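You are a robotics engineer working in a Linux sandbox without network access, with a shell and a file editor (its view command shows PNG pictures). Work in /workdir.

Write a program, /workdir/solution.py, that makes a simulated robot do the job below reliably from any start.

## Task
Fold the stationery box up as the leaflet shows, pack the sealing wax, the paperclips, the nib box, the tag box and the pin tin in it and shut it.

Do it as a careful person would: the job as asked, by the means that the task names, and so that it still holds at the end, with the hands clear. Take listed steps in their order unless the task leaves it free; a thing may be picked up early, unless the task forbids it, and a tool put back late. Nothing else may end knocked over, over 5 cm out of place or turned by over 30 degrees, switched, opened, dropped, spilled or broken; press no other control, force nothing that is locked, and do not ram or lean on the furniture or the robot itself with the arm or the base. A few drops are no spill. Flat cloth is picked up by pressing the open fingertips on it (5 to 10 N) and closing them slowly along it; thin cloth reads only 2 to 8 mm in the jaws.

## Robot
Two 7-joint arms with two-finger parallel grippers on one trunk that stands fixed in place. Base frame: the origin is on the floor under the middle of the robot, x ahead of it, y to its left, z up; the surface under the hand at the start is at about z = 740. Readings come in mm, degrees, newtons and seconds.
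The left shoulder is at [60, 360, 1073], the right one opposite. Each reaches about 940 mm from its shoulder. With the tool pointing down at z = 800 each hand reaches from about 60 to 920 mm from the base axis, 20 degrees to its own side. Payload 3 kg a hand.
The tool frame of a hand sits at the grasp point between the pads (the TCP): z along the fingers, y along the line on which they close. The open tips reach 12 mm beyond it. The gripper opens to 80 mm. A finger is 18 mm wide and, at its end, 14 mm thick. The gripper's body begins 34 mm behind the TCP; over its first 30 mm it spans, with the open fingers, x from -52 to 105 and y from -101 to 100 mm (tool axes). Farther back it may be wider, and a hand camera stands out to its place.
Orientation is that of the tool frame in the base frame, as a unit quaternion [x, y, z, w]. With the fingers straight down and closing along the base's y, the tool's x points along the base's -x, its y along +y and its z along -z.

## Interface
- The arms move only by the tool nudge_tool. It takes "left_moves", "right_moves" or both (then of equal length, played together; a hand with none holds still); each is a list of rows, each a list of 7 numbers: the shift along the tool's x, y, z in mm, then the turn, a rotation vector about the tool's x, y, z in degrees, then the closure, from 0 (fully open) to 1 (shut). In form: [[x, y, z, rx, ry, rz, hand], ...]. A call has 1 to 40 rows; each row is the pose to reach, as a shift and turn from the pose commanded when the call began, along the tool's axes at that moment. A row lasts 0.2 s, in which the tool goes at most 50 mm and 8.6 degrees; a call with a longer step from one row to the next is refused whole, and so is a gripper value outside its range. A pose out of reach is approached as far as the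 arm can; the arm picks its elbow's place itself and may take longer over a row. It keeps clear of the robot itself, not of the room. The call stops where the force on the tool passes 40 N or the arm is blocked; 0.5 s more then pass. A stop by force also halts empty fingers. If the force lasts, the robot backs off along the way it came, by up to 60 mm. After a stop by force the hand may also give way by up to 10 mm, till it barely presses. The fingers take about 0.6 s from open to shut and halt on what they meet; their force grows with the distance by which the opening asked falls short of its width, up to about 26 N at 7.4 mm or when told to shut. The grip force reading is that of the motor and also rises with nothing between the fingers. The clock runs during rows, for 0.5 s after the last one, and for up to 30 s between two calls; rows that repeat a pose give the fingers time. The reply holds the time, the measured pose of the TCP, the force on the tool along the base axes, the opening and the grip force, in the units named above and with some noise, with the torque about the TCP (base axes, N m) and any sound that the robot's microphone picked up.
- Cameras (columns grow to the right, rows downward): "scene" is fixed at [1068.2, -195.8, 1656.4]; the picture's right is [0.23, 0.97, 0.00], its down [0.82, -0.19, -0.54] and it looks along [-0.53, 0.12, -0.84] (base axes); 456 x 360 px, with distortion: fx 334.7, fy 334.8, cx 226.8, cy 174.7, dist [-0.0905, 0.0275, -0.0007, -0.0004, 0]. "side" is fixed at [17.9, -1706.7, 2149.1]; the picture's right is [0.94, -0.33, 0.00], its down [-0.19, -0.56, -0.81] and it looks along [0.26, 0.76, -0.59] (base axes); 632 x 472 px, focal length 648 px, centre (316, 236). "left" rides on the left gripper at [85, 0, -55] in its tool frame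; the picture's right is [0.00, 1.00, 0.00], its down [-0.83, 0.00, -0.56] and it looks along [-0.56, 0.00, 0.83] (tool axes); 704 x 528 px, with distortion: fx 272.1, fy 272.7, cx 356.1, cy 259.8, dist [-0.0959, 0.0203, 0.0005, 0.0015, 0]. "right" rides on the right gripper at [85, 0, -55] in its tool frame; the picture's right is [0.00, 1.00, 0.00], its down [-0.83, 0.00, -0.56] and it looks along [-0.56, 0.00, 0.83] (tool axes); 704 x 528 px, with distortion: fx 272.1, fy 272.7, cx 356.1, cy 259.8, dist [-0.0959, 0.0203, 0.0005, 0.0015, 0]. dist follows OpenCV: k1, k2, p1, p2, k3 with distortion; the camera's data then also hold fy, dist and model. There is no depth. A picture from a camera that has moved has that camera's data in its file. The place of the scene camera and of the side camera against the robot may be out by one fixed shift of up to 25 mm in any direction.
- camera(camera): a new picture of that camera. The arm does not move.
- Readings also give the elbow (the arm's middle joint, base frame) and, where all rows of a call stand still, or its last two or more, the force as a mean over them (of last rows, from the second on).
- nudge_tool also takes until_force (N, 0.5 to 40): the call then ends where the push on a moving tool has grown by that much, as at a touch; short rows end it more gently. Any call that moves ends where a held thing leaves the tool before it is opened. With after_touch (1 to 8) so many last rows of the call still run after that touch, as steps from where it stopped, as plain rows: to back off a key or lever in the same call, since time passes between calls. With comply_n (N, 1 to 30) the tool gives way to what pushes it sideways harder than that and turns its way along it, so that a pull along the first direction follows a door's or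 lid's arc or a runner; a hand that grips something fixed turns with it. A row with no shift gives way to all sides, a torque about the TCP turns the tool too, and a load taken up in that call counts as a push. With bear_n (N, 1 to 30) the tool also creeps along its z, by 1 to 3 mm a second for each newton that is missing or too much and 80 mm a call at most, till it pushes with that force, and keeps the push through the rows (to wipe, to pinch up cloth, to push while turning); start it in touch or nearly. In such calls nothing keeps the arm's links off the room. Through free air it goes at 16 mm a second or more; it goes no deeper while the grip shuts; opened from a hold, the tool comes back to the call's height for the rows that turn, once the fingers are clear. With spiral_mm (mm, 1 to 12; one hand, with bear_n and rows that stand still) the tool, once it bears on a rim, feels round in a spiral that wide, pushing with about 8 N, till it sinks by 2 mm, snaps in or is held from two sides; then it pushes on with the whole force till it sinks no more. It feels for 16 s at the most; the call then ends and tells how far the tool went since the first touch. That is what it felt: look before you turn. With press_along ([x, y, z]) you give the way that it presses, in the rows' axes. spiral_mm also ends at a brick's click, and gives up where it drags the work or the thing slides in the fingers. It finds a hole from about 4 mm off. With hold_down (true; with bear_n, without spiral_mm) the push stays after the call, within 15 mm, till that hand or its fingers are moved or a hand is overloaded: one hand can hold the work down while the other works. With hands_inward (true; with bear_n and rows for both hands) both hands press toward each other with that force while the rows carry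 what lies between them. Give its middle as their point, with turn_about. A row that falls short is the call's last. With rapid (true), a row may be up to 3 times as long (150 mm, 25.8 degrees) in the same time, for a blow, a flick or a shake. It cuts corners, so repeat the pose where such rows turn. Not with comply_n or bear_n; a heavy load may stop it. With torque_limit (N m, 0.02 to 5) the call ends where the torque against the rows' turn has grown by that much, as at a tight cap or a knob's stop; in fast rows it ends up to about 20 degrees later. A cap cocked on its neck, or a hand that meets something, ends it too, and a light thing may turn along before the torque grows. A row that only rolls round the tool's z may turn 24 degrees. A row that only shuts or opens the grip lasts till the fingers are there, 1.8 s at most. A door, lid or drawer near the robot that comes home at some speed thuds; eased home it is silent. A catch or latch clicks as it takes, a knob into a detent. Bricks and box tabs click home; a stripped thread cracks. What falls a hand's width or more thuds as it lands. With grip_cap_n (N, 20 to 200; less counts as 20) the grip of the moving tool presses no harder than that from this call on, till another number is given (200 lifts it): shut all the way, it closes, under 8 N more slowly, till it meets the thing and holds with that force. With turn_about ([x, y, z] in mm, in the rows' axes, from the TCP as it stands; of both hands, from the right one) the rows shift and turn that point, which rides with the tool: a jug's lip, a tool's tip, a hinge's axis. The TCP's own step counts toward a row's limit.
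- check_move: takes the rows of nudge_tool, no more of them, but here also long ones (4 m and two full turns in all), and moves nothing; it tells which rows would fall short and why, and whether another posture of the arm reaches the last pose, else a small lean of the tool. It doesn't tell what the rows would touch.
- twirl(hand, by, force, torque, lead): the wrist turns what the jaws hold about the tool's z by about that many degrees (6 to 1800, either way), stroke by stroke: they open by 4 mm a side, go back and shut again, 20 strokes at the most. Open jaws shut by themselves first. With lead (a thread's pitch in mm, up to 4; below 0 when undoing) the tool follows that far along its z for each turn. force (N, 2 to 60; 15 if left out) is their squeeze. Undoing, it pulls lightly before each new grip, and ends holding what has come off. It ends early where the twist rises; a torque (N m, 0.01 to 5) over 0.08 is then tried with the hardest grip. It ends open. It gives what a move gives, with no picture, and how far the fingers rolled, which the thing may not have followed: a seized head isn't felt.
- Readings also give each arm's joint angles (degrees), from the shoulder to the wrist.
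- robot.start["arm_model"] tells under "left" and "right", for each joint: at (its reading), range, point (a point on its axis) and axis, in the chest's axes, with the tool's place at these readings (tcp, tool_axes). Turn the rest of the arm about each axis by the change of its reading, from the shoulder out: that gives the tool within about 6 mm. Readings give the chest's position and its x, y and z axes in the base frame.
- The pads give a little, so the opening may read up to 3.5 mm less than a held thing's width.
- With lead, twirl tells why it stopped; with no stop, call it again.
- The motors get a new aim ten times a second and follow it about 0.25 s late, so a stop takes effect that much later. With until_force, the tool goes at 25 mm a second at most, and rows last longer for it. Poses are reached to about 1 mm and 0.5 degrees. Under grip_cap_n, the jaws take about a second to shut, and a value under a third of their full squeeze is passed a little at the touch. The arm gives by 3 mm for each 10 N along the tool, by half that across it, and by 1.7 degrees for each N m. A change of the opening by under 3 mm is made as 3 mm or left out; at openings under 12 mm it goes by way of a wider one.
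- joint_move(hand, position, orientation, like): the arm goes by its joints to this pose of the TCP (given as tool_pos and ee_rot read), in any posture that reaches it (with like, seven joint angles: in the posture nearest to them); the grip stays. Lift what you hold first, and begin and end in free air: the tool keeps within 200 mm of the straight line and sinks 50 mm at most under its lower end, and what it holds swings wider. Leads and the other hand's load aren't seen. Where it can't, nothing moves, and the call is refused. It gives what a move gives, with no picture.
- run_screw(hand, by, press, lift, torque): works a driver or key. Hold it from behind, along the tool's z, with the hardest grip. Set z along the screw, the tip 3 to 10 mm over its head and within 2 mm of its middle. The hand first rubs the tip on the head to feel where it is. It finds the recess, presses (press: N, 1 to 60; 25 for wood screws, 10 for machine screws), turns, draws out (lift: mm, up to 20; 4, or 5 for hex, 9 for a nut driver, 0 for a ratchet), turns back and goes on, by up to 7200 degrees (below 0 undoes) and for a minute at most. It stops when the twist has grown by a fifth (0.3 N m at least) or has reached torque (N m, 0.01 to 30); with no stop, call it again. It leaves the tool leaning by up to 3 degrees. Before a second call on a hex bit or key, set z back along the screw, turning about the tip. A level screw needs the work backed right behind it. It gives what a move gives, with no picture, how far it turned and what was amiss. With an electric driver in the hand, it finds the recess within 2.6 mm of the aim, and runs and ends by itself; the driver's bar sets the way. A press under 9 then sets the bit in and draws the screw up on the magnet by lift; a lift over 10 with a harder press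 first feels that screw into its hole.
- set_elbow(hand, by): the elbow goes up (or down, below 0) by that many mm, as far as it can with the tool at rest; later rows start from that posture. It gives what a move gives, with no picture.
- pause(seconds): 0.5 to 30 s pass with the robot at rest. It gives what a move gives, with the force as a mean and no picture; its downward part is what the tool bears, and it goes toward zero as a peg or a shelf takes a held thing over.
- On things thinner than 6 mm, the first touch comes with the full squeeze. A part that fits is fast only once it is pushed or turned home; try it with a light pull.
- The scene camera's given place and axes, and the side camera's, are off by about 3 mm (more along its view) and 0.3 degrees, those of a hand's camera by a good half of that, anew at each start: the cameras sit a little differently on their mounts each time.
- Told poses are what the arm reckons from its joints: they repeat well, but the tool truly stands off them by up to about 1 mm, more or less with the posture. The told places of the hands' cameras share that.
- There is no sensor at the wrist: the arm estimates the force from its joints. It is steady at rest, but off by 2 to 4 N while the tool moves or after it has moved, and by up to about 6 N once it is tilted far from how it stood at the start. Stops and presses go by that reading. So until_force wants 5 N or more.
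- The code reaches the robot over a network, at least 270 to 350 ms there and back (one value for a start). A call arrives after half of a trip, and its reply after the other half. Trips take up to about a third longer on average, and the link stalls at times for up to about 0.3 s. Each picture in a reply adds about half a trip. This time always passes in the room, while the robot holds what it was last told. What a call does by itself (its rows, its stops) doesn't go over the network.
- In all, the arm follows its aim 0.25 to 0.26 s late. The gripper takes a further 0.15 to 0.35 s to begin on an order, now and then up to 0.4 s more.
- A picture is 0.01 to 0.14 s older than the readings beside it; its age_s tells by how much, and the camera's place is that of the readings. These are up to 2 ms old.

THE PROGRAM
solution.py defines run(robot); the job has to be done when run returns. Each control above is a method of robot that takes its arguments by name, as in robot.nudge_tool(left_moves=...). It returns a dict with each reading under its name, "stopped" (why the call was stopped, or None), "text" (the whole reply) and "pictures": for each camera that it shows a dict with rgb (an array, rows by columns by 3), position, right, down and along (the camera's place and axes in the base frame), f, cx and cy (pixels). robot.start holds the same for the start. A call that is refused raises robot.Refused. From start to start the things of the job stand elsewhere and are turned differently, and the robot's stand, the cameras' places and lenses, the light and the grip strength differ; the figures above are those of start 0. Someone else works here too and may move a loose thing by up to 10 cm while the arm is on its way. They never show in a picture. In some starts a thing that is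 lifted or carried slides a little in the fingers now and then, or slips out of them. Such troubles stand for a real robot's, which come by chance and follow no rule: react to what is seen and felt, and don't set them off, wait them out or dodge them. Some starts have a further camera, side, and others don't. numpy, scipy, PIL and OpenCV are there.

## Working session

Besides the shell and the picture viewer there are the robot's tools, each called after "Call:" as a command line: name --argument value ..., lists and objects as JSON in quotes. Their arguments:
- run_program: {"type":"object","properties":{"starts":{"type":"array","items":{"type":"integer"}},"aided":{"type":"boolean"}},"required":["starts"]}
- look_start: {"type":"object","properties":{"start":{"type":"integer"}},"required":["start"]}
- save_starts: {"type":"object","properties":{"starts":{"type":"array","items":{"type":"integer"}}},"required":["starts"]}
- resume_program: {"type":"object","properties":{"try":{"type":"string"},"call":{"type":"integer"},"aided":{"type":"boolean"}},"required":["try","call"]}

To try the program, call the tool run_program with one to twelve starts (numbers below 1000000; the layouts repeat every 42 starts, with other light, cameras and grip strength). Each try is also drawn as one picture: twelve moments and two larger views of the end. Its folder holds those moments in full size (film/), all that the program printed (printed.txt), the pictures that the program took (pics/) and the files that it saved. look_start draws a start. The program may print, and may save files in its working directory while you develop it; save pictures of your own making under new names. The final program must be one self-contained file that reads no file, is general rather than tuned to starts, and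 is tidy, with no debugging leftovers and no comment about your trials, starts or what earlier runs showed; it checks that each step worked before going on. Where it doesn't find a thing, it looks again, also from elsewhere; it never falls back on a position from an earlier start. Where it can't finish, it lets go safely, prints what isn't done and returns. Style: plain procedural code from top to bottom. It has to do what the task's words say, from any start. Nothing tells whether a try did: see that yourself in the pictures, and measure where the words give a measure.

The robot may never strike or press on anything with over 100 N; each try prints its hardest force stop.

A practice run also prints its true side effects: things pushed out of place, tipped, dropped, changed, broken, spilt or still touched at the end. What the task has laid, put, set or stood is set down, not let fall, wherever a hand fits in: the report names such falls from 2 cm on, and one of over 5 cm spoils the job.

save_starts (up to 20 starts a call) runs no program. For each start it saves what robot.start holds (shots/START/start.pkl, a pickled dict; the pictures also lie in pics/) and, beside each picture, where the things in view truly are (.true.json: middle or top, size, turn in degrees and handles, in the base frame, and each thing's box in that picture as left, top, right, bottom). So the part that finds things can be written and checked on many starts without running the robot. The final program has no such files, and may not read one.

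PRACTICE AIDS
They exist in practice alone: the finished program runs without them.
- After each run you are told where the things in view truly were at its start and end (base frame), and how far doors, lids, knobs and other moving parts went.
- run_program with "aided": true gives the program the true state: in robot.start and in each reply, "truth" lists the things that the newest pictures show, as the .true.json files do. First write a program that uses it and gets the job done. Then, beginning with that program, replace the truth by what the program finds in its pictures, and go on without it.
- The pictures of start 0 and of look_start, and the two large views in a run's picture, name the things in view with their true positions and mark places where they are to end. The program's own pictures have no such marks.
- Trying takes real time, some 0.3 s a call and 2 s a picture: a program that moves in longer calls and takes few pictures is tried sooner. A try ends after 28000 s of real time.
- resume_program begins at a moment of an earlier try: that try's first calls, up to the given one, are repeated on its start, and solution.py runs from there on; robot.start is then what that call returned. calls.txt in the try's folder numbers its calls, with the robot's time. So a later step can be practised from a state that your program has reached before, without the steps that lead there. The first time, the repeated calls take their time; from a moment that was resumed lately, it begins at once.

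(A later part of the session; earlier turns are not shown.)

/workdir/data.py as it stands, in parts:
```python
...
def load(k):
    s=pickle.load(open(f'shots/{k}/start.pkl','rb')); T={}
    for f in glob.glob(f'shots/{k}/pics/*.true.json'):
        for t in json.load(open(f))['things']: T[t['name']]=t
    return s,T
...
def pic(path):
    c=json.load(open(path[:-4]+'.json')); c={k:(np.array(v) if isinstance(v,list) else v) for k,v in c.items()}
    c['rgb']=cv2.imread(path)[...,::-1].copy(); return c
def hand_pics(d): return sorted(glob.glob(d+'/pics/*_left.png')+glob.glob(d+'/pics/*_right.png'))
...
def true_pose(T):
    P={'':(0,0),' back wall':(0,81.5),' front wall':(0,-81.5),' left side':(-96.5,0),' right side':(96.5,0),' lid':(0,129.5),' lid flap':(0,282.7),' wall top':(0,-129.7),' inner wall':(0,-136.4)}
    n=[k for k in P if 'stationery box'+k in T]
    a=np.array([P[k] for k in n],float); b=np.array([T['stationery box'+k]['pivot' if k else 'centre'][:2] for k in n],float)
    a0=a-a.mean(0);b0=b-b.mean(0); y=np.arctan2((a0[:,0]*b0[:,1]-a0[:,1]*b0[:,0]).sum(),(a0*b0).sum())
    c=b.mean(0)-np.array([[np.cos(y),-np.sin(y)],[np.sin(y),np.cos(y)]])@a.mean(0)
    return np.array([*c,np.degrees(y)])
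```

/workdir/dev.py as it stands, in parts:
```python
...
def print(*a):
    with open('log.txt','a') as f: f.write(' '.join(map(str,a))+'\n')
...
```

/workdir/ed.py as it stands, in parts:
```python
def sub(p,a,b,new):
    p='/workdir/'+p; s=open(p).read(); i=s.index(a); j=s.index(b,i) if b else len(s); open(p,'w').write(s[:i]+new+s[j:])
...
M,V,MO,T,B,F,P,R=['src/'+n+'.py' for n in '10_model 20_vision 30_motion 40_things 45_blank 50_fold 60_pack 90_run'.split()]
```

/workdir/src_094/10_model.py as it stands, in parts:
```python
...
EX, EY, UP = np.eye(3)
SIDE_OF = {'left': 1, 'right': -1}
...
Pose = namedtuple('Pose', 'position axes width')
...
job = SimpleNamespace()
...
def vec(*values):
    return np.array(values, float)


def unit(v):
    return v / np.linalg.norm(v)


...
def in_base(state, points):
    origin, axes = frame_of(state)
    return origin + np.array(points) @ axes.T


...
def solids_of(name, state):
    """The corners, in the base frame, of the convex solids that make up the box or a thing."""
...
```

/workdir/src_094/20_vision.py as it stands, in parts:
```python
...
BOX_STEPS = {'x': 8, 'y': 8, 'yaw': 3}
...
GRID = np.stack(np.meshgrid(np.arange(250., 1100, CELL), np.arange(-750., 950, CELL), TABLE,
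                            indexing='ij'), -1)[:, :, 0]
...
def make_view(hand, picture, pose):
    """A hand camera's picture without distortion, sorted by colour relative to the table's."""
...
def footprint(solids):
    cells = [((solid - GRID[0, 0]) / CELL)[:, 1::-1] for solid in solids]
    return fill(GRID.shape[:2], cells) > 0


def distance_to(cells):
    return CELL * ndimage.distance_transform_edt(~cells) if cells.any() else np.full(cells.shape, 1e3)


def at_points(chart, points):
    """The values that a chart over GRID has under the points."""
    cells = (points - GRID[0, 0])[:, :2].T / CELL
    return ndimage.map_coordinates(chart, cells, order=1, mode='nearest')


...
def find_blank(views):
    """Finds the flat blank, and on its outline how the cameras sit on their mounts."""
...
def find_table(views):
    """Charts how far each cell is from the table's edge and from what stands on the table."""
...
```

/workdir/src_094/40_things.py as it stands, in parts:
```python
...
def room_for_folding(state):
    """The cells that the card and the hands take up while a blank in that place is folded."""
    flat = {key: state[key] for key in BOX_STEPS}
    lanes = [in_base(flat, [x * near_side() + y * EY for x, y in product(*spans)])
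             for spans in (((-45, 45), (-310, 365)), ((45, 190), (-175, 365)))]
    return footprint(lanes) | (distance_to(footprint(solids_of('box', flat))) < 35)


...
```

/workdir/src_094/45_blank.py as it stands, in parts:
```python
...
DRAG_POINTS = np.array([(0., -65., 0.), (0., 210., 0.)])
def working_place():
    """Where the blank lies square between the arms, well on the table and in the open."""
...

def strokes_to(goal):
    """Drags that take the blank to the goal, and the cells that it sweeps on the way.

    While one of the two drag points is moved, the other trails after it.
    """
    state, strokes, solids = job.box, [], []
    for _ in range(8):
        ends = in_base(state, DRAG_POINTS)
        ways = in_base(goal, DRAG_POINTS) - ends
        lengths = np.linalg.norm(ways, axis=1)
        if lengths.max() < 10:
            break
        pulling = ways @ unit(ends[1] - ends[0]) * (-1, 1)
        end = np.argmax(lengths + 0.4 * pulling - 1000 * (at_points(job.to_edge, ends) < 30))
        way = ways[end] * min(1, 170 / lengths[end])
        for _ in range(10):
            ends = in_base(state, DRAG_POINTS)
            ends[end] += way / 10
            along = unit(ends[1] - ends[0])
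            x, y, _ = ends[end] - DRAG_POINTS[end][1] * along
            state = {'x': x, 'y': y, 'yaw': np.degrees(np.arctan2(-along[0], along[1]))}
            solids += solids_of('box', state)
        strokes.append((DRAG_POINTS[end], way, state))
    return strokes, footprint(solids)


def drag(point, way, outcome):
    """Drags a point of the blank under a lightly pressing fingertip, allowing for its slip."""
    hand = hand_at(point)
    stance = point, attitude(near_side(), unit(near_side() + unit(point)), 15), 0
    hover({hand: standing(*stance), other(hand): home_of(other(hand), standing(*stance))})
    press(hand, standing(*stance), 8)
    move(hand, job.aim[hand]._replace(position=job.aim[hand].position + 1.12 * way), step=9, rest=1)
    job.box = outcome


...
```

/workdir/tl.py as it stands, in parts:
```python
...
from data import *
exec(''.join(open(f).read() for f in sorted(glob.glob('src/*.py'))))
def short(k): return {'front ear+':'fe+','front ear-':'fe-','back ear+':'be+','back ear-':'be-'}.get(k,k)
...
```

View /workdir/runs/096_start149/film.png

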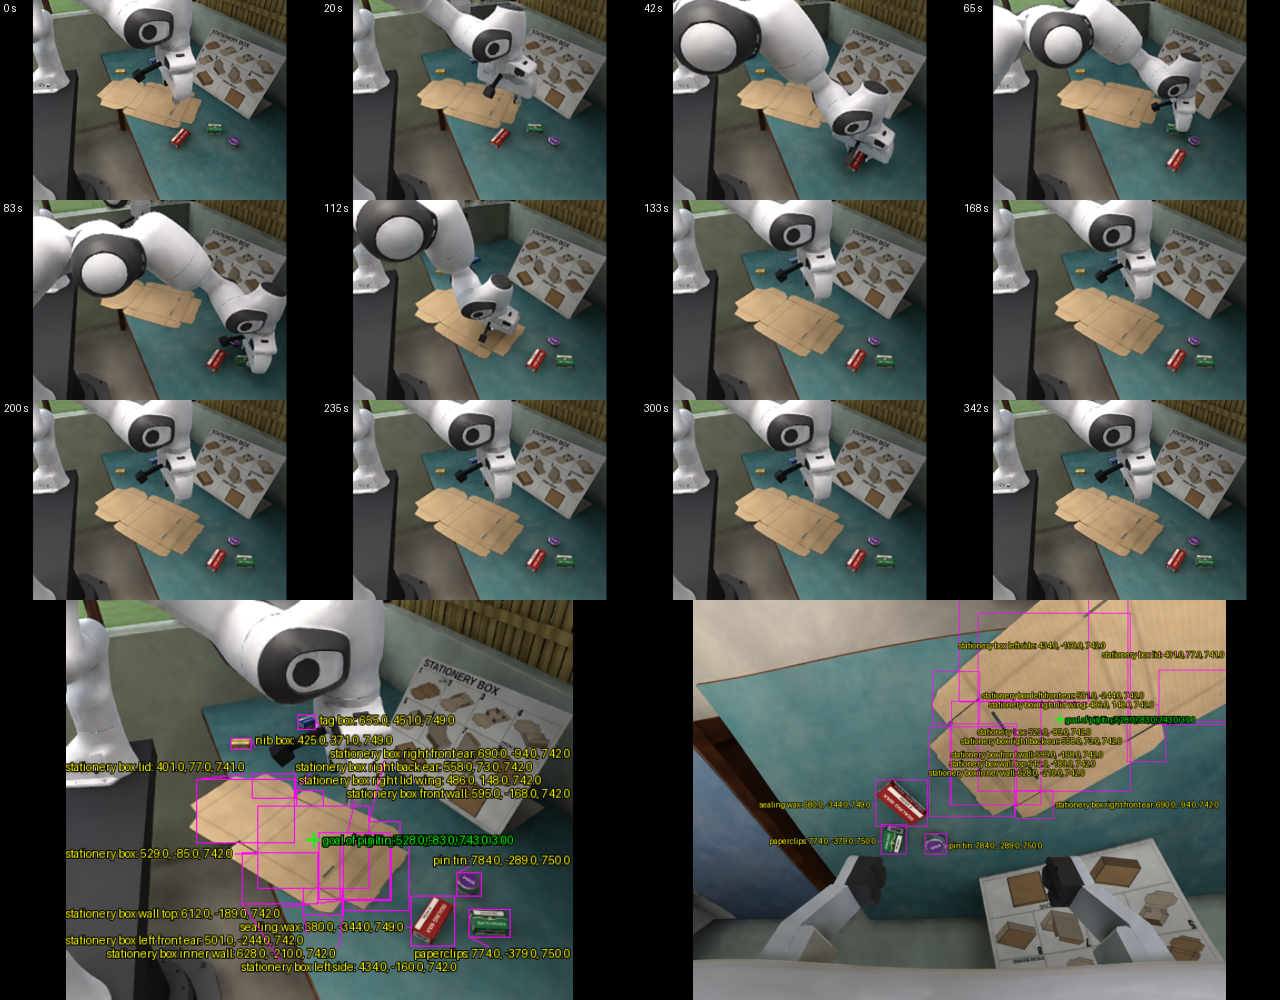

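```bash
cd /workdir && cat src/40_things.py; cat dev.py | head -150; cat data.py
```

```text
# ---------------------------------------------------- things and the table

EASY_REACH = 770
TRAVEL_HEIGHT = 220
CARD_GIVES = 4


def from_shoulder(hand, points):
    return (points - vec(60, 360 * SIDE_OF[hand], 0)) * vec(1, 1, 0)


def survey(ahead=0):
    """Views of the whole table from three poses of each hand."""
    views = []
    for x, y, z, outward in ((480, 250, 350, False), (600, 260, 300, True), (520, 230, 265, False)):
        move_both({hand: [Pose(vec(x + ahead, 60 + side * y, TABLE + z),
                               attitude(side * EY if outward else -EX), 80)]
                   for hand, side in SIDE_OF.items()}, rest=1)
        views += [take_view(hand) for hand in SIDE_OF]
    return views


def find_everything():
    for ahead in (0, -60, 30):
        views = survey(ahead)
        try:
            find_blank(views)
        except Trouble as trouble:
            print(f'Looking again: {trouble}.')
            continue
        find_table(views)
        find_things(views, THINGS)
        if len(job.things) == len(THINGS):
            return
    raise Trouble('the blank or one of the things cannot be found')


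def look_from_home(expected=None):
    """Measures the box and the loose things, from further poses if one is not in view."""
    go_home()
    missing = find_things(look(expected), [name for name in THINGS if name not in job.packed])
    if missing:
        missing = find_things(survey(), missing)
        go_home()
    if missing:
        raise Trouble(f'the {missing[0]} cannot be found')


def look_down(hand, name):
    """Measures, from three poses around the hand's place, how the thing and its neighbours lie."""
    spot, views = job.aim[hand].position, []
    for ahead, outward in ((55, 0), (-30, -130), (-30, 140)):
        position = vec(spot[0] + ahead, spot[1] + SIDE_OF[hand] * outward, TABLE + TRAVEL_HEIGHT)
        reach = from_shoulder(hand, position)
        position += unit(reach) * np.clip(np.linalg.norm(reach), 340, EASY_REACH - 20) - reach
        pose = Pose(position, attitude(-EX), 80)
        move_both({hand: [above(job.aim[hand], TRAVEL_HEIGHT), pose],
                   other(hand): [home_of(other(hand), pose)]}, rest=1)
        views.append(take_view(hand))
    if abs(in_box(spot)[:2]).max() < 130:
        measure_box(views)
    find_things(views, [neighbour for neighbour, state in job.things.items()
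                        if np.linalg.norm((frame_of(state)[0] - spot)[:2]) < 130])
    if find_things(views, [name], tumbled=True):
        look_from_home()


def room_for_hand(pose, obstacles, closing=0):
    """How far the hand keeps from the obstacles as it comes straight down to the pose and closes."""
    solids = zip(hand_solids(pose), hand_solids(raised(pose, 150)),
                 hand_solids(pose._replace(width=pose.width - closing)))
    return room_between(map(np.vstack, solids), obstacles)


def reaching(hand, point, camera):
    """Tool axes for a point on the table: upright, or leaning back if the point is far off."""
    reach = from_shoulder(hand, point)
    inward = -camera @ unit(reach)
    lean = max(np.linalg.norm(reach) - EASY_REACH, 0) / 3.3 / max(abs(inward), 0.1)
    return attitude(camera, camera, np.sign(inward) * min(lean, 22 if inward > 0 else 32))


def best_grip(hand, name, ways):
    """The best grip on a thing, with the fingers closing along one of those of its axes."""
    middle, thing_axes = frame_of(job.things[name])
    corners, obstacles = solids_of(name, job.things[name])[0], obstacles_to(name)
    if name == 'pin tin':
        cameras, shares = [turn(UP, angle) @ EX for angle in range(0, 360, 10)], [0]
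    else:
        cameras = [sign * unit(np.cross(UP, thing_axes[:, way])) for way in ways for sign in (1, -1)
                   if abs(thing_axes[2, way]) < 0.8]
        shares = [0, 0.5, -0.5]
    grips = [Grip(-np.inf, -np.inf, 0, None)]
    for camera, share, spare in product(cameras, shares, (14, 7)):
        axes = reaching(hand, middle, camera)
        size, span = np.ptp(corners @ axes[:, 1]), np.ptp(corners @ camera)
        comfort = camera @ unit(vec(-1, SIDE_OF[hand], 0))
        if comfort < -0.26 or size > 66:
            continue
        tips = middle + share * (span - 28) * camera + (9 * abs(axes[2, 0]) - 5) * UP
        pose = Pose(tips - axes @ TIP, axes, size + spare)
        room = room_for_hand(pose, obstacles, spare - 2)
        headroom = at_points(job.to_obstacle, np.vstack(hand_solids(pose))).min()
        score = (20 * min(room, 2) + 5 * min(room, 8) + min(headroom, 30) + 10 * comfort + 3 * spare
                 - 60 * abs(axes[2, 0]) - 50 * abs(share) - size / 4 - 40 * abs(thing_axes[2] @ (
                     np.round(thing_axes.T @ axes[:, 1]))))
        grips.append(Grip(score, room, size, pose))
    return max(grips, key=lambda grip: grip.score)


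def is_level(name):
    return abs(frame_of(job.things[name])[1][2, 2]) > 0.99


def stands_on_edge(name):
    """Whether the thing stands on a narrow side outside the box."""
    middle, axes = frame_of(job.things[name])
    return abs(axes[2, 2]) < 0.3 and abs(in_box(middle)[:2]).max() > SIDE_X


def come_over(hand, pose):
    move_both({hand: [above(job.aim[hand], TRAVEL_HEIGHT), above(pose, TRAVEL_HEIGHT)],
               other(hand): [home_of(other(hand), pose)]})


def pick(hand, name, ways):
    """Comes down over the thing, looking at it on the way, and grips it."""
    grip = best_grip(hand, name, ways)
    come_over(hand, grip.pose._replace(width=80))
    for height in (55, 40):
        sync(hand)
        state = fit_thing([take_view(hand)], name, [job.things[name]])
        if not state or np.linalg.norm(frame_of(state)[0] - frame_of(job.things[name])[0]) > 12:
            raise Trouble(f'the {name} has moved')
        job.things[name] = state
        grip = best_grip(hand, name, ways)
        if grip.room < job.least_room - 2:
            raise Trouble(f'there is no room for the fingers beside the {name}')
        move(hand, raised(grip.pose, height))
    if lower(hand, grip.pose) > 5:
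        job.least_room = min(grip.room + 2, 1)
        raise Trouble(f'a finger met something beside the {name}')
    sizes = vec(grip.size) if is_level(name) else vec(grip.size, *THINGS[name])
    if abs(set_width(hand, 0) + 1 - sizes).min() > 4:
        set_width(hand, grip.pose.width)
        raise Trouble(f'the {name} is not square in the fingers')


def carry(hand, *path):
    move_both({hand: path, other(hand): [home_of(other(hand), path[-1])]}, step=36)
    sync(hand)
    check_load(hand)


def check_load(hand):
    if measured(hand).width < 14:
        raise Trouble('a thing has slipped from the fingers')


def put_aside(hand, name, busy):
    """Carries the thing low over the table to the nearest free place within easy reach."""
    radius = np.hypot(*THINGS[name][:2]) / 2
    reach = np.linalg.norm(from_shoulder(hand, GRID), axis=2)
    lacking = np.max([radius + 12 - distance_to(busy), radius + 20 - job.to_edge,
                      radius + 30 - distance_to(footprint(others_than(name))),
                      130 - job.to_obstacle, 380 - reach, reach + 40 - EASY_REACH,
                      150 - SIDE_OF[hand] * GRID[..., 1], np.zeros(reach.shape)], axis=0)
    way = np.linalg.norm(GRID - frame_of(job.things[name])[0], axis=2)
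    place = GRID.reshape(-1, 3)[np.argmin(50 * lacking + way)] + THINGS[name][2] / 2 * UP
    pick(hand, name, (0, 1, 2))
    start = job.aim[hand]
    end = start._replace(position=start.position + place - frame_of(job.things[name])[0])
    hanging = 0 if is_level(name) else 35
    height = passing_height(start.position, end.position) + hanging
    carry(hand, above(raised(start, 10), height), above(end, height), raised(end, 20 + hanging))
    lower(hand, end)
    let_go(hand)


def shove(hand, name):
    """Slides the thing under the fingertips to where it has more room, or tips it off its edge."""
    middle, axes = frame_of(job.things[name])
    corners, obstacles = solids_of(name, job.things[name])[0], obstacles_to(name)
    top = corners[:, 2].max()
    if stands_on_edge(name):
        ways = [sign * unit(axes[:, 2] * vec(1, 1, 0)) for sign in (1, -1)]
        behind, depth, stroke = 36, 7, 48
    else:
        ways = [turn(UP, angle) @ EX for angle in range(0, 360, 15)]
        behind, depth, stroke = 5, top - middle[2], 25
    way = max(ways, key=lambda way: 0.1 * at_points(job.to_edge, corners + 20 * way).min() + sum(
        min(room_between([corners + by * way], obstacles), 25) for by in (6, 12, 20)))
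    pose = max((Pose(vec(*middle[:2], top) + TIP - behind * way, attitude(camera), 0)
                for camera in (-EX, SIDE_OF[hand] * EY)),
               key=lambda pose: room_for_hand(pose, obstacles))
    job.least_room = -CARD_GIVES
    come_over(hand, pose)
    move(hand, raised(pose, 35))
    lower(hand, raised(pose, -depth))
    pressing = raised(job.aim[hand], -2)
    move(hand, pressing, pressing._replace(position=pressing.position + stroke * way), step=2,
         until_force=16)


def handle(hand, name, busy, place=None):
    """Packs the thing, puts it aside or shoves it, whichever can be done; then looks at it."""
    job.packed.discard(name)
    if place is not None and can_pack(hand, name):
        attempt(pack, hand, name, place)
    elif best_grip(hand, name, (0, 1, 2)).room > job.least_room and not stands_on_edge(name):
        attempt(put_aside, hand, name, busy)
    else:
        attempt(shove, hand, name)
    release(hand)
    look_down(hand, name)


def room_for_folding(state):
    """The cells that the card and the hands take up while a blank in that place is folded."""
    flat = {key: state[key] for key in BOX_STEPS}
    lanes = [in_base(flat, [x * near_side() + y * EY for x, y in product(*spans)])
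             for spans in (((-45, 45), (-310, 365)), ((45, 190), (-175, 365)))]
    return footprint(lanes) | (distance_to(footprint(solids_of('box', flat))) < 35)


def make_room(busy):
    """Puts aside the things that lie in the busy cells."""
    for _ in range(16):
        names = [name for name, state in job.things.items()
                 if (footprint(solids_of(name, state)) & busy).any()]
        if not names:
            return
        name = max(names, key=lambda name: abs(job.things[name]['y']))
        handle('left' if job.things[name]['y'] > 0 else 'right', name, busy)
    raise Trouble('there is no room to fold the box')


# ======================= practice-only hooks
import pickle, base64, time, sys, traceback
np.set_printoptions(suppress=True,linewidth=200,formatter={'float_kind':lambda x:f'{x:.1f}'})
D=SimpleNamespace(thing={},n=0,truth={},fresh={},looks=[],states={},pics=[],taken=0)
def print(*a):
    with open('log.txt','a') as f: f.write(' '.join(map(str,a))+'\n')
KNOWN={'stops so far'}|{h+k for h in SIDE_OF for k in('_tool_pos','_ee_rot','_force','_still pressing with','_mean force','_moment','_grip_width','_grip_force','_joint angles','_elbow'," joints allow a turn about the tool's z of")}|{'t','chest position','chest axes'}
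NAMES={'left side':'side-','right side':'side+','left front ear':'front ear-','right front ear':'front ear+','left back ear':'back ear-','right back ear':'back ear+','front wall':'front','wall top':'roll','inner wall':'inner','back wall':'back','lid':'lid','lid flap':'flap','left lid wing':'wing-','right lid wing':'wing+'}
def short(k): return {'front ear+':'fe+','front ear-':'fe-','back ear+':'be+','back ear-':'be-'}.get(k,k)
def fmt(s): return ' '.join(f'{short(k)}={v:.0f}' if k not in('x','y','yaw','z') else f'{v:.1f}' for k,v in s.items())
def true_state(tr):
    tr={t['name'].replace('stationery box ',''):t for t in tr.values()}; s={}
    if 'stationery box' in tr:
        c=np.array(tr['stationery box']['centre'][:2]); P={'back wall':(0,81.5),'front wall':(0,-81.5),'left side':(-96.5,0),'right side':(96.5,0)}
        a=np.array([(0,0)]+[P[n] for n in P if n in tr],float); b=np.array([c]+[tr[n]['pivot'][:2] for n in P if n in tr],float); a0=a-a.mean(0);b0=b-b.mean(0)
        yaw=np.degrees(np.arctan2((a0[:,0]*b0[:,1]-a0[:,1]*b0[:,0]).sum(),(a0*b0).sum())) if len(a)>2 else tr['stationery box']['yaw']
        c=b.mean(0)-turn(UP,yaw)[:2,:2]@a.mean(0); s={'x':c[0],'y':c[1],'yaw':yaw}
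        if tr['stationery box']['tilt']: s['tilt']=tr['stationery box']['tilt']
    s.update({NAMES[n]:tr[n]['now'] for n in NAMES if n in tr}); return s
class Proxy:
    def __init__(s,r): s.r=r; s.start=r.start; s.Refused=r.Refused; s.last={}
    def __getattr__(s,name):
        def call(**k):
            r=getattr(s.r,name)(**k); D.n+=1
            tr={t['name']:t for t in r.get('truth') or []}; D.truth.update(tr)
            if name=='camera': D.fresh.update(tr); D.pics.append(D.taken); D.taken+=1; return r
            if name=='check_move': return r
            D.fresh=dict(tr); D.pics=[]
            with open('joints.txt','a') as f: f.write(f"{D.n} {[r[h+k_] for k_ in('_joint angles','_elbow','_tool_pos') for h in SIDE_OF]}\n")
            fr=[f for f in traceback.extract_stack()[:-1] if f.name not in('move','move_both','call','<genexpr>')][-2:]
            line=f"  {D.n} {r['t']:.0f}s {'>'.join(f.name for f in fr)}"
            for h in SIDE_OF:
                f=np.array(r[h+'_force'])
                if (h+'_moves' in k or name=='pause' or np.linalg.norm(f)>32) and hasattr(job,'box'):
                    o,A=frame_of(job.box); R=Rotation.from_quat(r[h+'_ee_rot']).as_matrix()
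                    line+=f" |{h[0]} {A.T@(r[h+'_tool_pos']+12*R[:,2]-o)} F{np.round(A.T@f).astype(int)}"+(f" w{r[h+'_grip_width']:.0f}" if r[h+'_grip_width']>1 else '')+(f" g{r[h+'_grip_force']:.0f}" if fr[-1].name=='set_width' else '')
            st=true_state(tr); ch={k_:v for k_,v in st.items() if abs(v-s.last.get(k_,0))>=1.5}
            if {'x','y','yaw'}&set(ch): ch={**{k_:st[k_] for k_ in('x','y','yaw')},**ch}
            s.last.update(ch); print(line,'|',fmt(ch))
            for n in THINGS:
                if n not in tr: continue
                c=np.array(tr[n]['centre']); h=min(SIDE_OF,key=lambda h:np.linalg.norm(c-r[h+'_tool_pos'])); R=Rotation.from_quat(r[h+'_ee_rot']).as_matrix()
                held=np.linalg.norm(c-r[h+'_tool_pos'])<40 and r[h+'_grip_force']>8 and r[h+'_grip_width']>10
                now=np.array([*(R.T@(c-r[h+'_tool_pos']) if held else c-[0,0,TABLE]),tr[n]['tilt']]); was=D.thing.get(n)
                if was and was[0]==held and abs(now-was[1]).max()<2.5: continue
                if was: print('   ~' if was[0]==held else '   =',D.n,n,'held' if held else 'free',now,*(['was',was[1]] if was[0]==held else []))
                D.thing[n]=held,now
            extra=[l for l in r['text'].split('\n') if l.split(':')[0] not in KNOWN]
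            if extra: print('   !',D.n,[e[:230] for e in extra])
            return r
        return call
def wrap(name):
    def deco(f):
        g=globals()[name]; globals()[name]=lambda *a,**k:f(g,*a,**k)
    return deco
@wrap('take_view')
def _(g,hand):
    v=g(hand); v.k=D.taken-1; v.w=measured(hand).width; return v
def keep(kind,views,**k):
    D.looks.append(dict(kind=kind,n=D.n,pics=[v.k for v in views],widths=[v.w for v in views],truth=dict(D.fresh),tint=job.table_tint,mount=job.mount,**k)); pickle.dump(D.looks,open('looks.pkl','wb'))
@wrap('measure_box')
def _(g,views,expected=None,*a):
    before=dict(job.box); st=true_state(D.fresh); t=time.process_time()
    keep('box',views,before=before,expected=expected,true=st)
    try: r=g(views,expected,*a)
    except Trouble as e:
        print('LOOK failed',e); r=None
        if not USE_TRUTH: raise
    keys=['x','y','yaw',*(expected or {})]
    err={k:(job.box[k]-st[k]+180)%360-180 for k in keys if k in st and k in job.box}
    print(f"LOOK {D.n} {fmt({k:job.box.get(k,0) for k in keys})}"+(f" ERR {fmt(err)}" if err else ''),f'{time.process_time()-t:.1f}s')
    if USE_TRUTH: job.box={**job.box,**(expected or {}),**{k:v for k,v in st.items() if k!='tilt' and(abs(v)>3 or k in job.box)}}
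    return r
@wrap('find_things')
def _(g,views,names,tumbled=False):
    keep('things',views,names=list(names),box=dict(job.box),things=dict(job.things),tumbled=tumbled)
    old={n:dict(s) for n,s in job.things.items()}; t0=time.process_time(); r=g(views,names,tumbled); o=[]
    for n in names:
        if n in r: o.append(n+' MISSING'); continue
        s=job.things[n]; t=D.fresh.get(n); c,A=frame_of(s); tilt=np.degrees(np.arccos(min(abs(A[2,2]),1)))
        e=t and np.array([*(c-t['centre']),tilt-min(t['tilt'],180-t['tilt'])])
        if tumbled or n not in old or np.hypot(s['x']-old[n]['x'],s['y']-old[n]['y'])>6 or (t and abs(e).max()>4): o.append(f"{n} {in_box(c)} yaw{(s['yaw']-job.box['yaw'])%180:.0f} tilt{tilt:.0f}"+(f' err{e}' if t else ''))
    if o: print('SEEN' if tumbled else 'THINGS',D.n,'; '.join(o),f'{time.process_time()-t0:.1f}s')
    return r
@wrap('look_down')
def _(g,*a,**k):
    r=g(*a,**k); mark('down'); return r
for _n in ('pack','put_aside','shove'):
    @wrap(_n)
    def _(g,hand,name,*a,_n=_n):
        print('DO',D.n,_n,hand,name,in_box(frame_of(job.things[name])[0])); return g(hand,name,*a)
def mark(tag):
    print('MARK',D.n,f"{job.reply['t']:.0f}s",tag,*[np.round(job.reply[h+'_joint angles']).astype(int)[[0,2,4]] for h in SIDE_OF])
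    D.states[D.n]={k:(np.float16(v) if isinstance(v,np.ndarray) and v.size>1000 and v.dtype!=bool else v) for k,v in vars(job).items() if k not in('robot','reply','aim')}
    D.states[D.n]['aim']={h:tuple(p) for h,p in job.aim.items()}
    D.states[D.n]=pickle.loads(pickle.dumps(D.states[D.n]))
    pickle.dump(D.states,open('states.pkl','wb'))
@wrap('look_from_home')
def _(g,*a,**k):
    r=g(*a,**k); mark([f.name for f in traceback.extract_stack()][-3]); return r
_run=run
def run(robot):
    try:
        if RESUME is None and 'main' not in globals(): return _run(Proxy(robot))
        p=Proxy(robot)
        if RESUME:
            import zlib
            D.n,st=pickle.loads(zlib.decompress(base64.b64decode(RESUME)))
            if 'left_tool_pos' not in p.start: p.start=p.pause(seconds=.5)
            for n_,s_ in st['things'].items(): s_['z']=max(s_['z'],THINGS[n_][2]/2)
        begin(p)
        if RESUME:
            vars(job).update({k:(np.float64(v) if isinstance(v,np.ndarray) and v.dtype==np.float16 else v) for k,v in st.items()}); job.aim={h:Pose(*v) for h,v in job.aim.items()}
        main()
    except Exception: print(traceback.format_exc())
import pickle,json,glob,numpy as np
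def load(k):
    s=pickle.load(open(f'shots/{k}/start.pkl','rb')); T={}
    for f in glob.glob(f'shots/{k}/pics/*.true.json'):
        for t in json.load(open(f))['things']: T[t['name']]=t
    return s,T
import cv2
def pic(path):
    c=json.load(open(path[:-4]+'.json')); c={k:(np.array(v) if isinstance(v,list) else v) for k,v in c.items()}
    c['rgb']=cv2.imread(path)[...,::-1].copy(); return c
def hand_pics(d): return sorted(glob.glob(d+'/pics/*_left.png')+glob.glob(d+'/pics/*_right.png'))
def proj(cam,P):
    d=P-np.array(cam['position']); x=d@np.array(cam['right']);y=d@np.array(cam['down']);z=d@np.array(cam['along'])
    x=x/z;y=y/z
    k1,k2,p1,p2,k3=cam.get('dist',[0]*5); r2=x*x+y*y; f=1+k1*r2+k2*r2**2
    return (x*f+2*p1*x*y+p2*(r2+2*x*x))*cam['f']+cam['cx'],(y*f+p1*(r2+2*y*y)+2*p2*x*y)*cam.get('fy',cam['f'])+cam['cy']
def true_pose(T):
    P={'':(0,0),' back wall':(0,81.5),' front wall':(0,-81.5),' left side':(-96.5,0),' right side':(96.5,0),' lid':(0,129.5),' lid flap':(0,282.7),' wall top':(0,-129.7),' inner wall':(0,-136.4)}
    n=[k for k in P if 'stationery box'+k in T]
    a=np.array([P[k] for k in n],float); b=np.array([T['stationery box'+k]['pivot' if k else 'centre'][:2] for k in n],float)
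    a0=a-a.mean(0);b0=b-b.mean(0); y=np.arctan2((a0[:,0]*b0[:,1]-a0[:,1]*b0[:,0]).sum(),(a0*b0).sum())
    c=b.mean(0)-np.array([[np.cos(y),-np.sin(y)],[np.sin(y),np.cos(y)]])@a.mean(0)
    return np.array([*c,np.degrees(y)])
```

```bash
cd /workdir; ls shots | tr '\n' ' '; python3 -c "
from data import *
s,T=load(23); print(list(T)); print(s['pictures'].keys())
for k in range(42):
    try:
        s,T=load(k); print(k,true_pose(T).round(), {n:[round(c) for c in T[n]['centre'][:2]] for n in T if not n.startswith('stationery box')})
    except Exception as e: print(k,e)
"; cat ed.py
```

```text
0 1 10 11 12 13 14 15 16 17 18 19 2 20 21 22 23 24 25 26 27 28 29 3 30 31 32 33 34 35 36 37 38 39 4 40 41 42 43 44 45 5 6 7 8 9 ['stationery box', 'sealing wax', 'stationery box inside', 'paperclips', 'nib box', 'tag box', 'pin tin', 'stationery box right back ear', 'stationery box left front ear', 'stationery box left side', 'stationery box right side', 'stationery box right lid wing', 'stationery box front wall', 'stationery box wall top', 'stationery box back wall', 'stationery box left back ear']
dict_keys(['scene', 'right', 'left', 'side'])
0 [556. -35.  -8.] {'sealing wax': [571, -381], 'paperclips': [728, -227], 'nib box': [554, 385], 'tag box': [782, 302], 'pin tin': [695, -416]}
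1 [680. 249. 123.] {'sealing wax': [653, -180], 'paperclips': [541, -265], 'nib box': [599, 535], 'tag box': [812, 535], 'pin tin': [738, -334]}
2 [592. 225. 150.] {'sealing wax': [477, -208], 'paperclips': [641, -162], 'nib box': [470, 564], 'tag box': [613, 489], 'pin tin': [534, -334]}
3 [676. 169.  29.] {'sealing wax': [701, -332], 'paperclips': [773, -80], 'nib box': [646, 643], 'tag box': [772, 431], 'pin tin': [783, -214]}
4 [ 555. -100.  -10.] {'sealing wax': [614, -404], 'paperclips': [508, -334], 'nib box': [540, 356], 'tag box': [705, 324], 'pin tin': [679, -314]}
5 [574.  23.  18.] {'sealing wax': [609, -234], 'paperclips': [748, -189], 'nib box': [440, 445], 'tag box': [634, 399], 'pin tin': [488, -332]}
6 [ 654.  146. -159.] {'sealing wax': [588, -294], 'paperclips': [820, -366], 'nib box': [656, 498], 'tag box': [718, 400], 'pin tin': [682, -270]}
7 [711. 138.  -6.] {'sealing wax': [811, -219], 'paperclips': [651, -172], 'nib box': [541, 619], 'tag box': [550, 499], 'pin tin': [819, -110]}
8 [644.  79.   4.] {'sealing wax': [705, -262], 'paperclips': [606, -188], 'nib box': [560, 553], 'tag box': [607, 480], 'pin tin': [484, -167]}
9 [ 550.  229. -171.] {'sealing wax': [571, -232], 'paperclips': [680, -238], 'nib box': [429, 444], 'tag box': [650, 506], 'pin tin': [663, -354]}
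10 [576.  35. -10.] {'sealing wax': [648, -473], 'paperclips': [671, -295], 'nib box': [550, 429], 'tag box': [752, 432], 'pin tin': [546, -209]}
11 [ 593.  110. -176.] {'sealing wax': [515, -329], 'paperclips': [788, -395], 'nib box': [614, 436], 'tag box': [709, 383], 'pin tin': [635, -430]}
12 [601. -35.  25.] {'sealing wax': [653, -352], 'paperclips': [451, -242], 'nib box': [741, 333], 'tag box': [657, 363], 'pin tin': [465, -340]}
13 [659.  28.  -4.] {'sealing wax': [700, -226], 'paperclips': [834, -266], 'nib box': [481, 452], 'tag box': [618, 551], 'pin tin': [568, -220]}
14 [ 596.  -14. -178.] {'sealing wax': [487, -389], 'paperclips': [796, -356], 'nib box': [538, 353], 'tag box': [675, 236], 'pin tin': [720, -482]}
15 [ 580. -117.  -29.] {'sealing wax': [554, -418], 'paperclips': [705, -311], 'nib box': [637, 257], 'tag box': [746, 338], 'pin tin': [446, -322]}
16 [671.  15.  34.] {'sealing wax': [604, -257], 'paperclips': [765, -216], 'nib box': [553, 460], 'tag box': [812, 426], 'pin tin': [573, -407]}
17 [621. -53.  26.] {'sealing wax': [476, -335], 'paperclips': [602, -412], 'nib box': [565, 348], 'tag box': [663, 312], 'pin tin': [729, -320]}
18 [619.  37.   3.] {'sealing wax': [617, -224], 'paperclips': [648, -340], 'nib box': [524, 446], 'tag box': [733, 451], 'pin tin': [735, -327]}
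19 [ 538.  103. -148.] {'sealing wax': [459, -236], 'paperclips': [653, -477], 'nib box': [564, 382], 'tag box': [438, 386], 'pin tin': [454, -364]}
20 [588. 119.  -8.] {'sealing wax': [558, -202], 'paperclips': [617, -339], 'nib box': [595, 571], 'tag box': [511, 514], 'pin tin': [504, -121]}
21 [689. -12.  15.] {'sealing wax': [527, -239], 'paperclips': [719, -330], 'nib box': [784, 446], 'tag box': [537, 356], 'pin tin': [583, -374]}
22 [700. -35. -12.] {'sealing wax': [564, -255], 'paperclips': [721, -416], 'nib box': [564, 213], 'tag box': [637, 330], 'pin tin': [539, -340]}
23 [579.  39.  52.] {'sealing wax': [591, -209], 'paperclips': [744, -204], 'nib box': [425, 371], 'tag box': [655, 451], 'pin tin': [784, -289]}
24 [620.   1.  13.] {'sealing wax': [431, -139], 'paperclips': [617, -250], 'nib box': [501, 370], 'tag box': [483, 559], 'pin tin': [478, -370]}
25 [541. 148.   5.] {'sealing wax': [625, -132], 'paperclips': [703, -286], 'nib box': [446, 524], 'tag box': [540, 549], 'pin tin': [515, -235]}
26 [674.  42.  -5.] {'sealing wax': [663, -258], 'paperclips': [754, -212], 'nib box': [570, 459], 'tag box': [668, 434], 'pin tin': [736, -329]}
27 [626. 100.  15.] {'sealing wax': [694, -182], 'paperclips': [813, -211], 'nib box': [529, 474], 'tag box': [802, 449], 'pin tin': [640, -337]}
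28 [597. 123.  45.] {'sealing wax': [731, -171], 'paperclips': [817, -26], 'nib box': [521, 522], 'tag box': [625, 570], 'pin tin': [554, -112]}
29 [607. -90.  -9.] {'sealing wax': [749, -362], 'paperclips': [524, -328], 'nib box': [508, 362], 'tag box': [503, 266], 'pin tin': [504, -442]}
30 [569. 106.  18.] {'sealing wax': [495, -160], 'paperclips': [566, -281], 'nib box': [465, 479], 'tag box': [684, 481], 'pin tin': [634, -162]}
31 [651. 188.  17.] {'sealing wax': [679, -73], 'paperclips': [658, -276], 'nib box': [526, 644], 'tag box': [806, 616], 'pin tin': [707, -153]}
32 [593. -21. -16.] {'sealing wax': [520, -308], 'paperclips': [687, -290], 'nib box': [743, 420], 'tag box': [535, 356], 'pin tin': [591, -417]}
33 [603. -66.  19.] {'sealing wax': [758, -380], 'paperclips': [649, -345], 'nib box': [727, 255], 'tag box': [549, 380], 'pin tin': [539, -301]}
34 [ 582.  119. -162.] {'sealing wax': [471, -265], 'paperclips': [501, -375], 'nib box': [478, 353], 'tag box': [581, 370], 'pin tin': [632, -363]}
35 [543.  69.  15.] {'sealing wax': [586, -227], 'paperclips': [473, -306], 'nib box': [682, 392], 'tag box': [442, 454], 'pin tin': [719, -206]}
36 [628.  87.  17.] {'sealing wax': [809, -276], 'paperclips': [656, -273], 'nib box': [689, 454], 'tag box': [619, 567], 'pin tin': [654, -164]}
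37 [ 561. -123.  -26.] {'sealing wax': [688, -367], 'paperclips': [410, -337], 'nib box': [494, 419], 'tag box': [557, 291], 'pin tin': [471, -436]}
38 [559. 320. 170.] {'sealing wax': [617, -61], 'paperclips': [460, -64], 'nib box': [658, 584], 'tag box': [456, 565], 'pin tin': [483, -297]}
39 [581. 169.  20.] {'sealing wax': [563, -107], 'paperclips': [676, -124], 'nib box': [565, 621], 'tag box': [669, 546], 'pin tin': [571, -193]}
40 [678.  -5.  33.] {'sealing wax': [658, -252], 'paperclips': [755, -265], 'nib box': [626, 412], 'tag box': [717, 535], 'pin tin': [898, -131]}
41 [609. 133.  33.] {'sealing wax': [605, -113], 'paperclips': [722, -248], 'nib box': [733, 405], 'tag box': [572, 518], 'pin tin': [579, -299]}
def sub(p,a,b,new):
    p='/workdir/'+p; s=open(p).read(); i=s.index(a); j=s.index(b,i) if b else len(s); open(p,'w').write(s[:i]+new+s[j:])
def rep(p,a,b):
    p='/workdir/'+p; s=open(p).read(); assert s.count(a)==1,(p,a,s.count(a)); open(p,'w').write(s.replace(a,b))
M,V,MO,T,B,F,P,R=['src/'+n+'.py' for n in '10_model 20_vision 30_motion 40_things 45_blank 50_fold 60_pack 90_run'.split()]
```

```bash
cd /workdir && cp -r src src_096 && python3 - <<'E'
from ed import *
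sub(B,'def strokes_to(goal):','def drag(point','''def dragged(state, end, way):
    """The states that the blank goes through while one drag point moves and the other trails."""
    states = []
    for _ in range(10):
        ends = in_base(state, DRAG_POINTS)
        ends[end] += way / 10
        along = unit(ends[1] - ends[0])
        x, y, _ = ends[end] - DRAG_POINTS[end][1] * along
        state = {'x': x, 'y': y, 'yaw': np.degrees(np.arctan2(-along[0], along[1]))}
        states.append(state)
    return states


def strokes_to(goal):
    """Drags that take the blank to the goal and keep it on the table, and the cells that it sweeps."""
    def support(place, points):
        return np.minimum(at_points(job.to_edge, in_base(place, points)), 45)

    state, strokes, solids = job.box, [], []
    for _ in range(8):
        ends = in_base(state, DRAG_POINTS)
        ways = in_base(goal, DRAG_POINTS) - ends
        lengths = np.linalg.norm(ways, axis=1)
        if lengths.max() < 10:
            break
        pulling = ways @ unit(ends[1] - ends[0]) * (-1, 1)
        ways /= np.maximum(lengths / 170, 1)[:, None]
        courses = [dragged(state, end, way) for end, way in enumerate(ways)]
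        safety = vec(*(support(course[-1], DRAG_POINTS).min() for course in courses))
        end = np.argmax(lengths + 0.4 * pulling + 10 * safety - 5000 * (lengths < 10))
        spots = [DRAG_POINTS[end] + aside * EX for aside in (0, 25, -25, 50, -50, 70, -70)]
        strokes.append((spots[np.argmax(support(state, spots))], ways[end], courses[end][-1]))
        for state in courses[end]:
            solids += solids_of('box', state)
    return strokes, footprint(solids)


''')
E
cat > tp.py <<'E'
import time,sys
from data import *
exec(''.join(open(f).read() for f in sorted(glob.glob('src/*.py'))))
ims=[]; seen=set()
def dummy(p):
    A=np.array([p[k] for k in('right','down','along')]); C=np.array([[0,1,0],[-.83,0,-.56],[-.56,0,.83]]); R=A.T@C
    return Pose(np.array(p['position'])-R@vec(85,0,-55),R,80)
for d in sum([sorted(glob.glob('runs/'+p)) for p in sys.argv[1].split(',')],[])+[f'start{k}' for k in range(42)]:
    k=int(d.split('start')[1])%42
    if k in seen: continue
    job.table_tint={}; job.mount={}; job.things={}; job.packed=[]; job.aim={}
    if d.startswith('runs'):
        fs=[f for f in hand_pics(d) if '/000' not in f][:6]
        if len(fs)<6: continue
        views=[make_view(f.split('_')[-1][:-4],pic(f),dummy(pic(f))) for f in fs]; find_blank(views); tag=''
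    else:
        s,T=load(k); views=[make_view(h,s['pictures'][h],dummy(s['pictures'][h])) for h in SIDE_OF]; job.box=dict(zip(BOX_STEPS,true_pose(T))); tag='*'
    seen.add(k); find_table(views)
    way=[job.box,working_place()]
    st,swept=strokes_to(way[-1]); busy=room_for_folding(way[-1]) | (distance_to(swept) < 15)
    print(str(k)+tag,[round(b) for b in job.box.values()],[round(b) for b in way[-1].values()],[(*map(int,a[:2]),) for a,b,c in st],'edge',[int(at_points(job.to_edge,in_base(c,DRAG_POINTS)).min()) for c in [job.box]+[s[2] for s in st]],
      'obst',job.to_obstacle[footprint(solids_of('box',way[0]))].min().round(),job.to_obstacle[swept].min().round(),job.to_obstacle[footprint(solids_of('box',way[-1]))].min().round())
    im=np.zeros(GRID.shape,'u1'); im[job.to_edge>0]=(120,120,40); im[busy]+=40; im[job.to_obstacle==0]=(0,0,200); im[footprint(solids_of('box',way[0]))]=(0,100,140);im[footprint(solids_of('box',way[-1]))]+=np.uint8([0,80,100])
    im=im[::-1,::-1].copy(); cv2.putText(im,str(k)+tag,(2,14),0,.5,(255,255,255)); ims.append(im)
ims+=[0*im]*(-len(ims)%5)
cv2.imwrite('pics/m8.png',np.vstack([np.hstack(ims[i:i+5]) for i in range(0,len(ims),5)]))
E
python3 tp.py '096*,094*,085*,072*'
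```

```text
13 [659, 28, -4] [630, -70, 2] [(0, -65), (0, 210)] edge [181, 152, 152] obst 15.0 15.0 81.0
14 [597, -14, -178] [600, 70, -180] [(0, -65)] edge [154, 152] obst 143.0 144.0 150.0
15 [580, -117, -29] [590, -70, 0] [(0, 210), (0, -65)] edge [154, 157, 157] obst 107.0 115.0 165.0
16 [671, 16, 34] [610, -70, 0] [(0, -65), (0, 210)] edge [131, 143, 158] obst 35.0 41.0 117.0
17 [621, -53, 26] [570, -70, 0] [(0, -65), (0, 210)] edge [128, 127, 169] obst 27.0 35.0 101.0
18 [619, 37, 3] [570, -70, 0] [(0, -65), (0, 210)] edge [192, 130, 130] obst 30.0 34.0 80.0
19 [538, 105, -148] [570, 70, -180] [(0, 210), (0, -65)] edge [138, 152, 207] obst 30.0 40.0 105.0
20 [589, 119, -8] [550, -70, 0] [(0, -65), (0, 210)] edge [169, 134, 131] obst 57.0 51.0 60.0
21 [688, -13, 15] [600, -70, 0] [(0, -65), (0, 210)] edge [199, 150, 150] obst 20.0 30.0 105.0
22 [700, -36, -12] [630, -70, -4] [(0, -65), (0, 210)] edge [191, 135, 123] obst 14.0 10.0 107.0
23 [579, 40, 52] [570, -70, 0] [(0, -65), (0, 210)] edge [38, 71, 160] obst 63.0 72.0 90.0
24 [621, 0, 14] [570, -70, 0] [(0, -65)] edge [227, 194] obst 84.0 89.0 109.0
0 [556, -34, -8] [550, -70, 4] [(0, -65), (0, 210)] edge [151, 154, 154] obst 27.0 27.0 85.0
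1 [680, 249, 123] [600, 70, 180] [(0, 210), (0, 210), (0, -65)] edge [48, 109, 150, 144] obst 14.0 15.0 100.0
3 [677, 168, 29] [630, -70, 2] [(0, -65), (0, -65)] edge [124, 151, 132] obst 35.0 45.0 130.0
4 [556, -100, -10] [570, -70, 0] [(0, 210), (0, -65)] edge [159, 157, 157] obst 164.0 141.0 141.0
5 [575, 22, 18] [570, -70, 0] [(0, -65), (0, 210)] edge [136, 148, 162] obst 135.0 140.0 163.0
11 [594, 110, -176] [570, 70, -178] [(0, 210), (0, -65)] edge [184, 151, 151] obst 80.0 84.0 105.0
12 [602, -36, 25] [570, -70, -6] [(0, -65), (0, 210)] edge [71, 76, 150] obst 15.0 20.0 80.0
2 [593, 225, 150] [550, 70, 180] [(0, 210), (0, 210), (0, -65)] edge [137, 197, 205, 199] obst 18.0 18.0 86.0
6 [654, 147, -159] [630, 70, -180] [(0, 210)] edge [173, 139] obst 29.0 40.0 100.0
7 [712, 138, -6] [630, -70, 2] [(0, -65), (0, -65), (0, 210)] edge [217, 149, 127, 127] obst 45.0 45.0 176.0
8 [644, 79, 4] [570, -70, 0] [(0, -65), (0, 210)] edge [220, 155, 154] obst 15.0 25.0 95.0
9 [550, 231, -172] [530, 70, -178] [(0, 210), (0, -65)] edge [180, 142, 142] obst 45.0 45.0 80.0
28 [597, 122, 45] [610, -70, 0] [(0, -65), (0, 210), (0, -65)] edge [49, 101, 176, 160] obst 105.0 105.0 135.0
38 [558, 321, 170] [530, 70, 180] [(0, 210), (0, 210), (0, -65)] edge [186, 187, 189, 189] obst 67.0 66.0 85.0
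40 [678, -6, 34] [630, -70, 4] [(0, -65), (0, 210)] edge [77, 89, 124] obst 109.0 122.0 153.0
10* [576, 35, -10] [570, -70, 0] [(0, -65), (0, 210)] edge [155, 155, 155] obst 110.0 86.0 90.0
25* [541, 148, 5] [630, -70, 0] [(0, -65), (0, -65), (0, 210)] edge [108, 130, 134, 152] obst 180.0 100.0 100.0
26* [674, 42, -5] [630, -70, 0] [(0, -65), (0, 210)] edge [168, 125, 125] obst 27.0 30.0 112.0
27* [626, 100, 15] [600, -70, 6] [(0, -65), (0, 210)] edge [139, 135, 130] obst 15.0 22.0 72.0
29* [607, -90, -9] [610, -70, 0] [(0, 210), (0, -65)] edge [160, 155, 155] obst 80.0 85.0 105.0
30* [569, 106, 18] [570, -70, 0] [(0, -65), (0, 210)] edge [119, 146, 171] obst 68.0 74.0 95.0
31* [651, 188, 17] [650, -70, 0] [(0, -65), (0, -65), (0, 210)] edge [106, 126, 129, 130] obst 50.0 56.0 95.0
32* [593, -21, -16] [570, -70, -2] [(0, -65), (0, 210)] edge [166, 162, 153] obst 40.0 45.0 124.0
33* [603, -66, 19] [540, -70, -2] [(0, -65), (0, 210)] edge [133, 131, 147] obst 40.0 47.0 82.0
34* [582, 119, -162] [570, 70, -180] [(0, 210)] edge [186, 181] obst 32.0 43.0 100.0
35* [543, 69, 15] [540, -70, 4] [(0, -65), (0, 210)] edge [98, 131, 136] obst 38.0 45.0 65.0
36* [628, 87, 17] [630, -70, 0] [(0, -65), (0, 210)] edge [101, 121, 141] obst 135.0 139.0 150.0
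37* [561, -123, -26] [570, -70, 0] [(0, 210), (0, -65)] edge [151, 163, 170] obst 76.0 87.0 103.0
39* [581, 169, 20] [540, -70, 6] [(0, -65), (0, -65), (0, 210)] edge [140, 150, 125, 124] obst 14.0 15.0 79.0
41* [609, 133, 33] [570, -70, 0] [(0, -65), (0, -65), (0, 210)] edge [84, 127, 133, 155] obst 67.0 78.0 150.0
```

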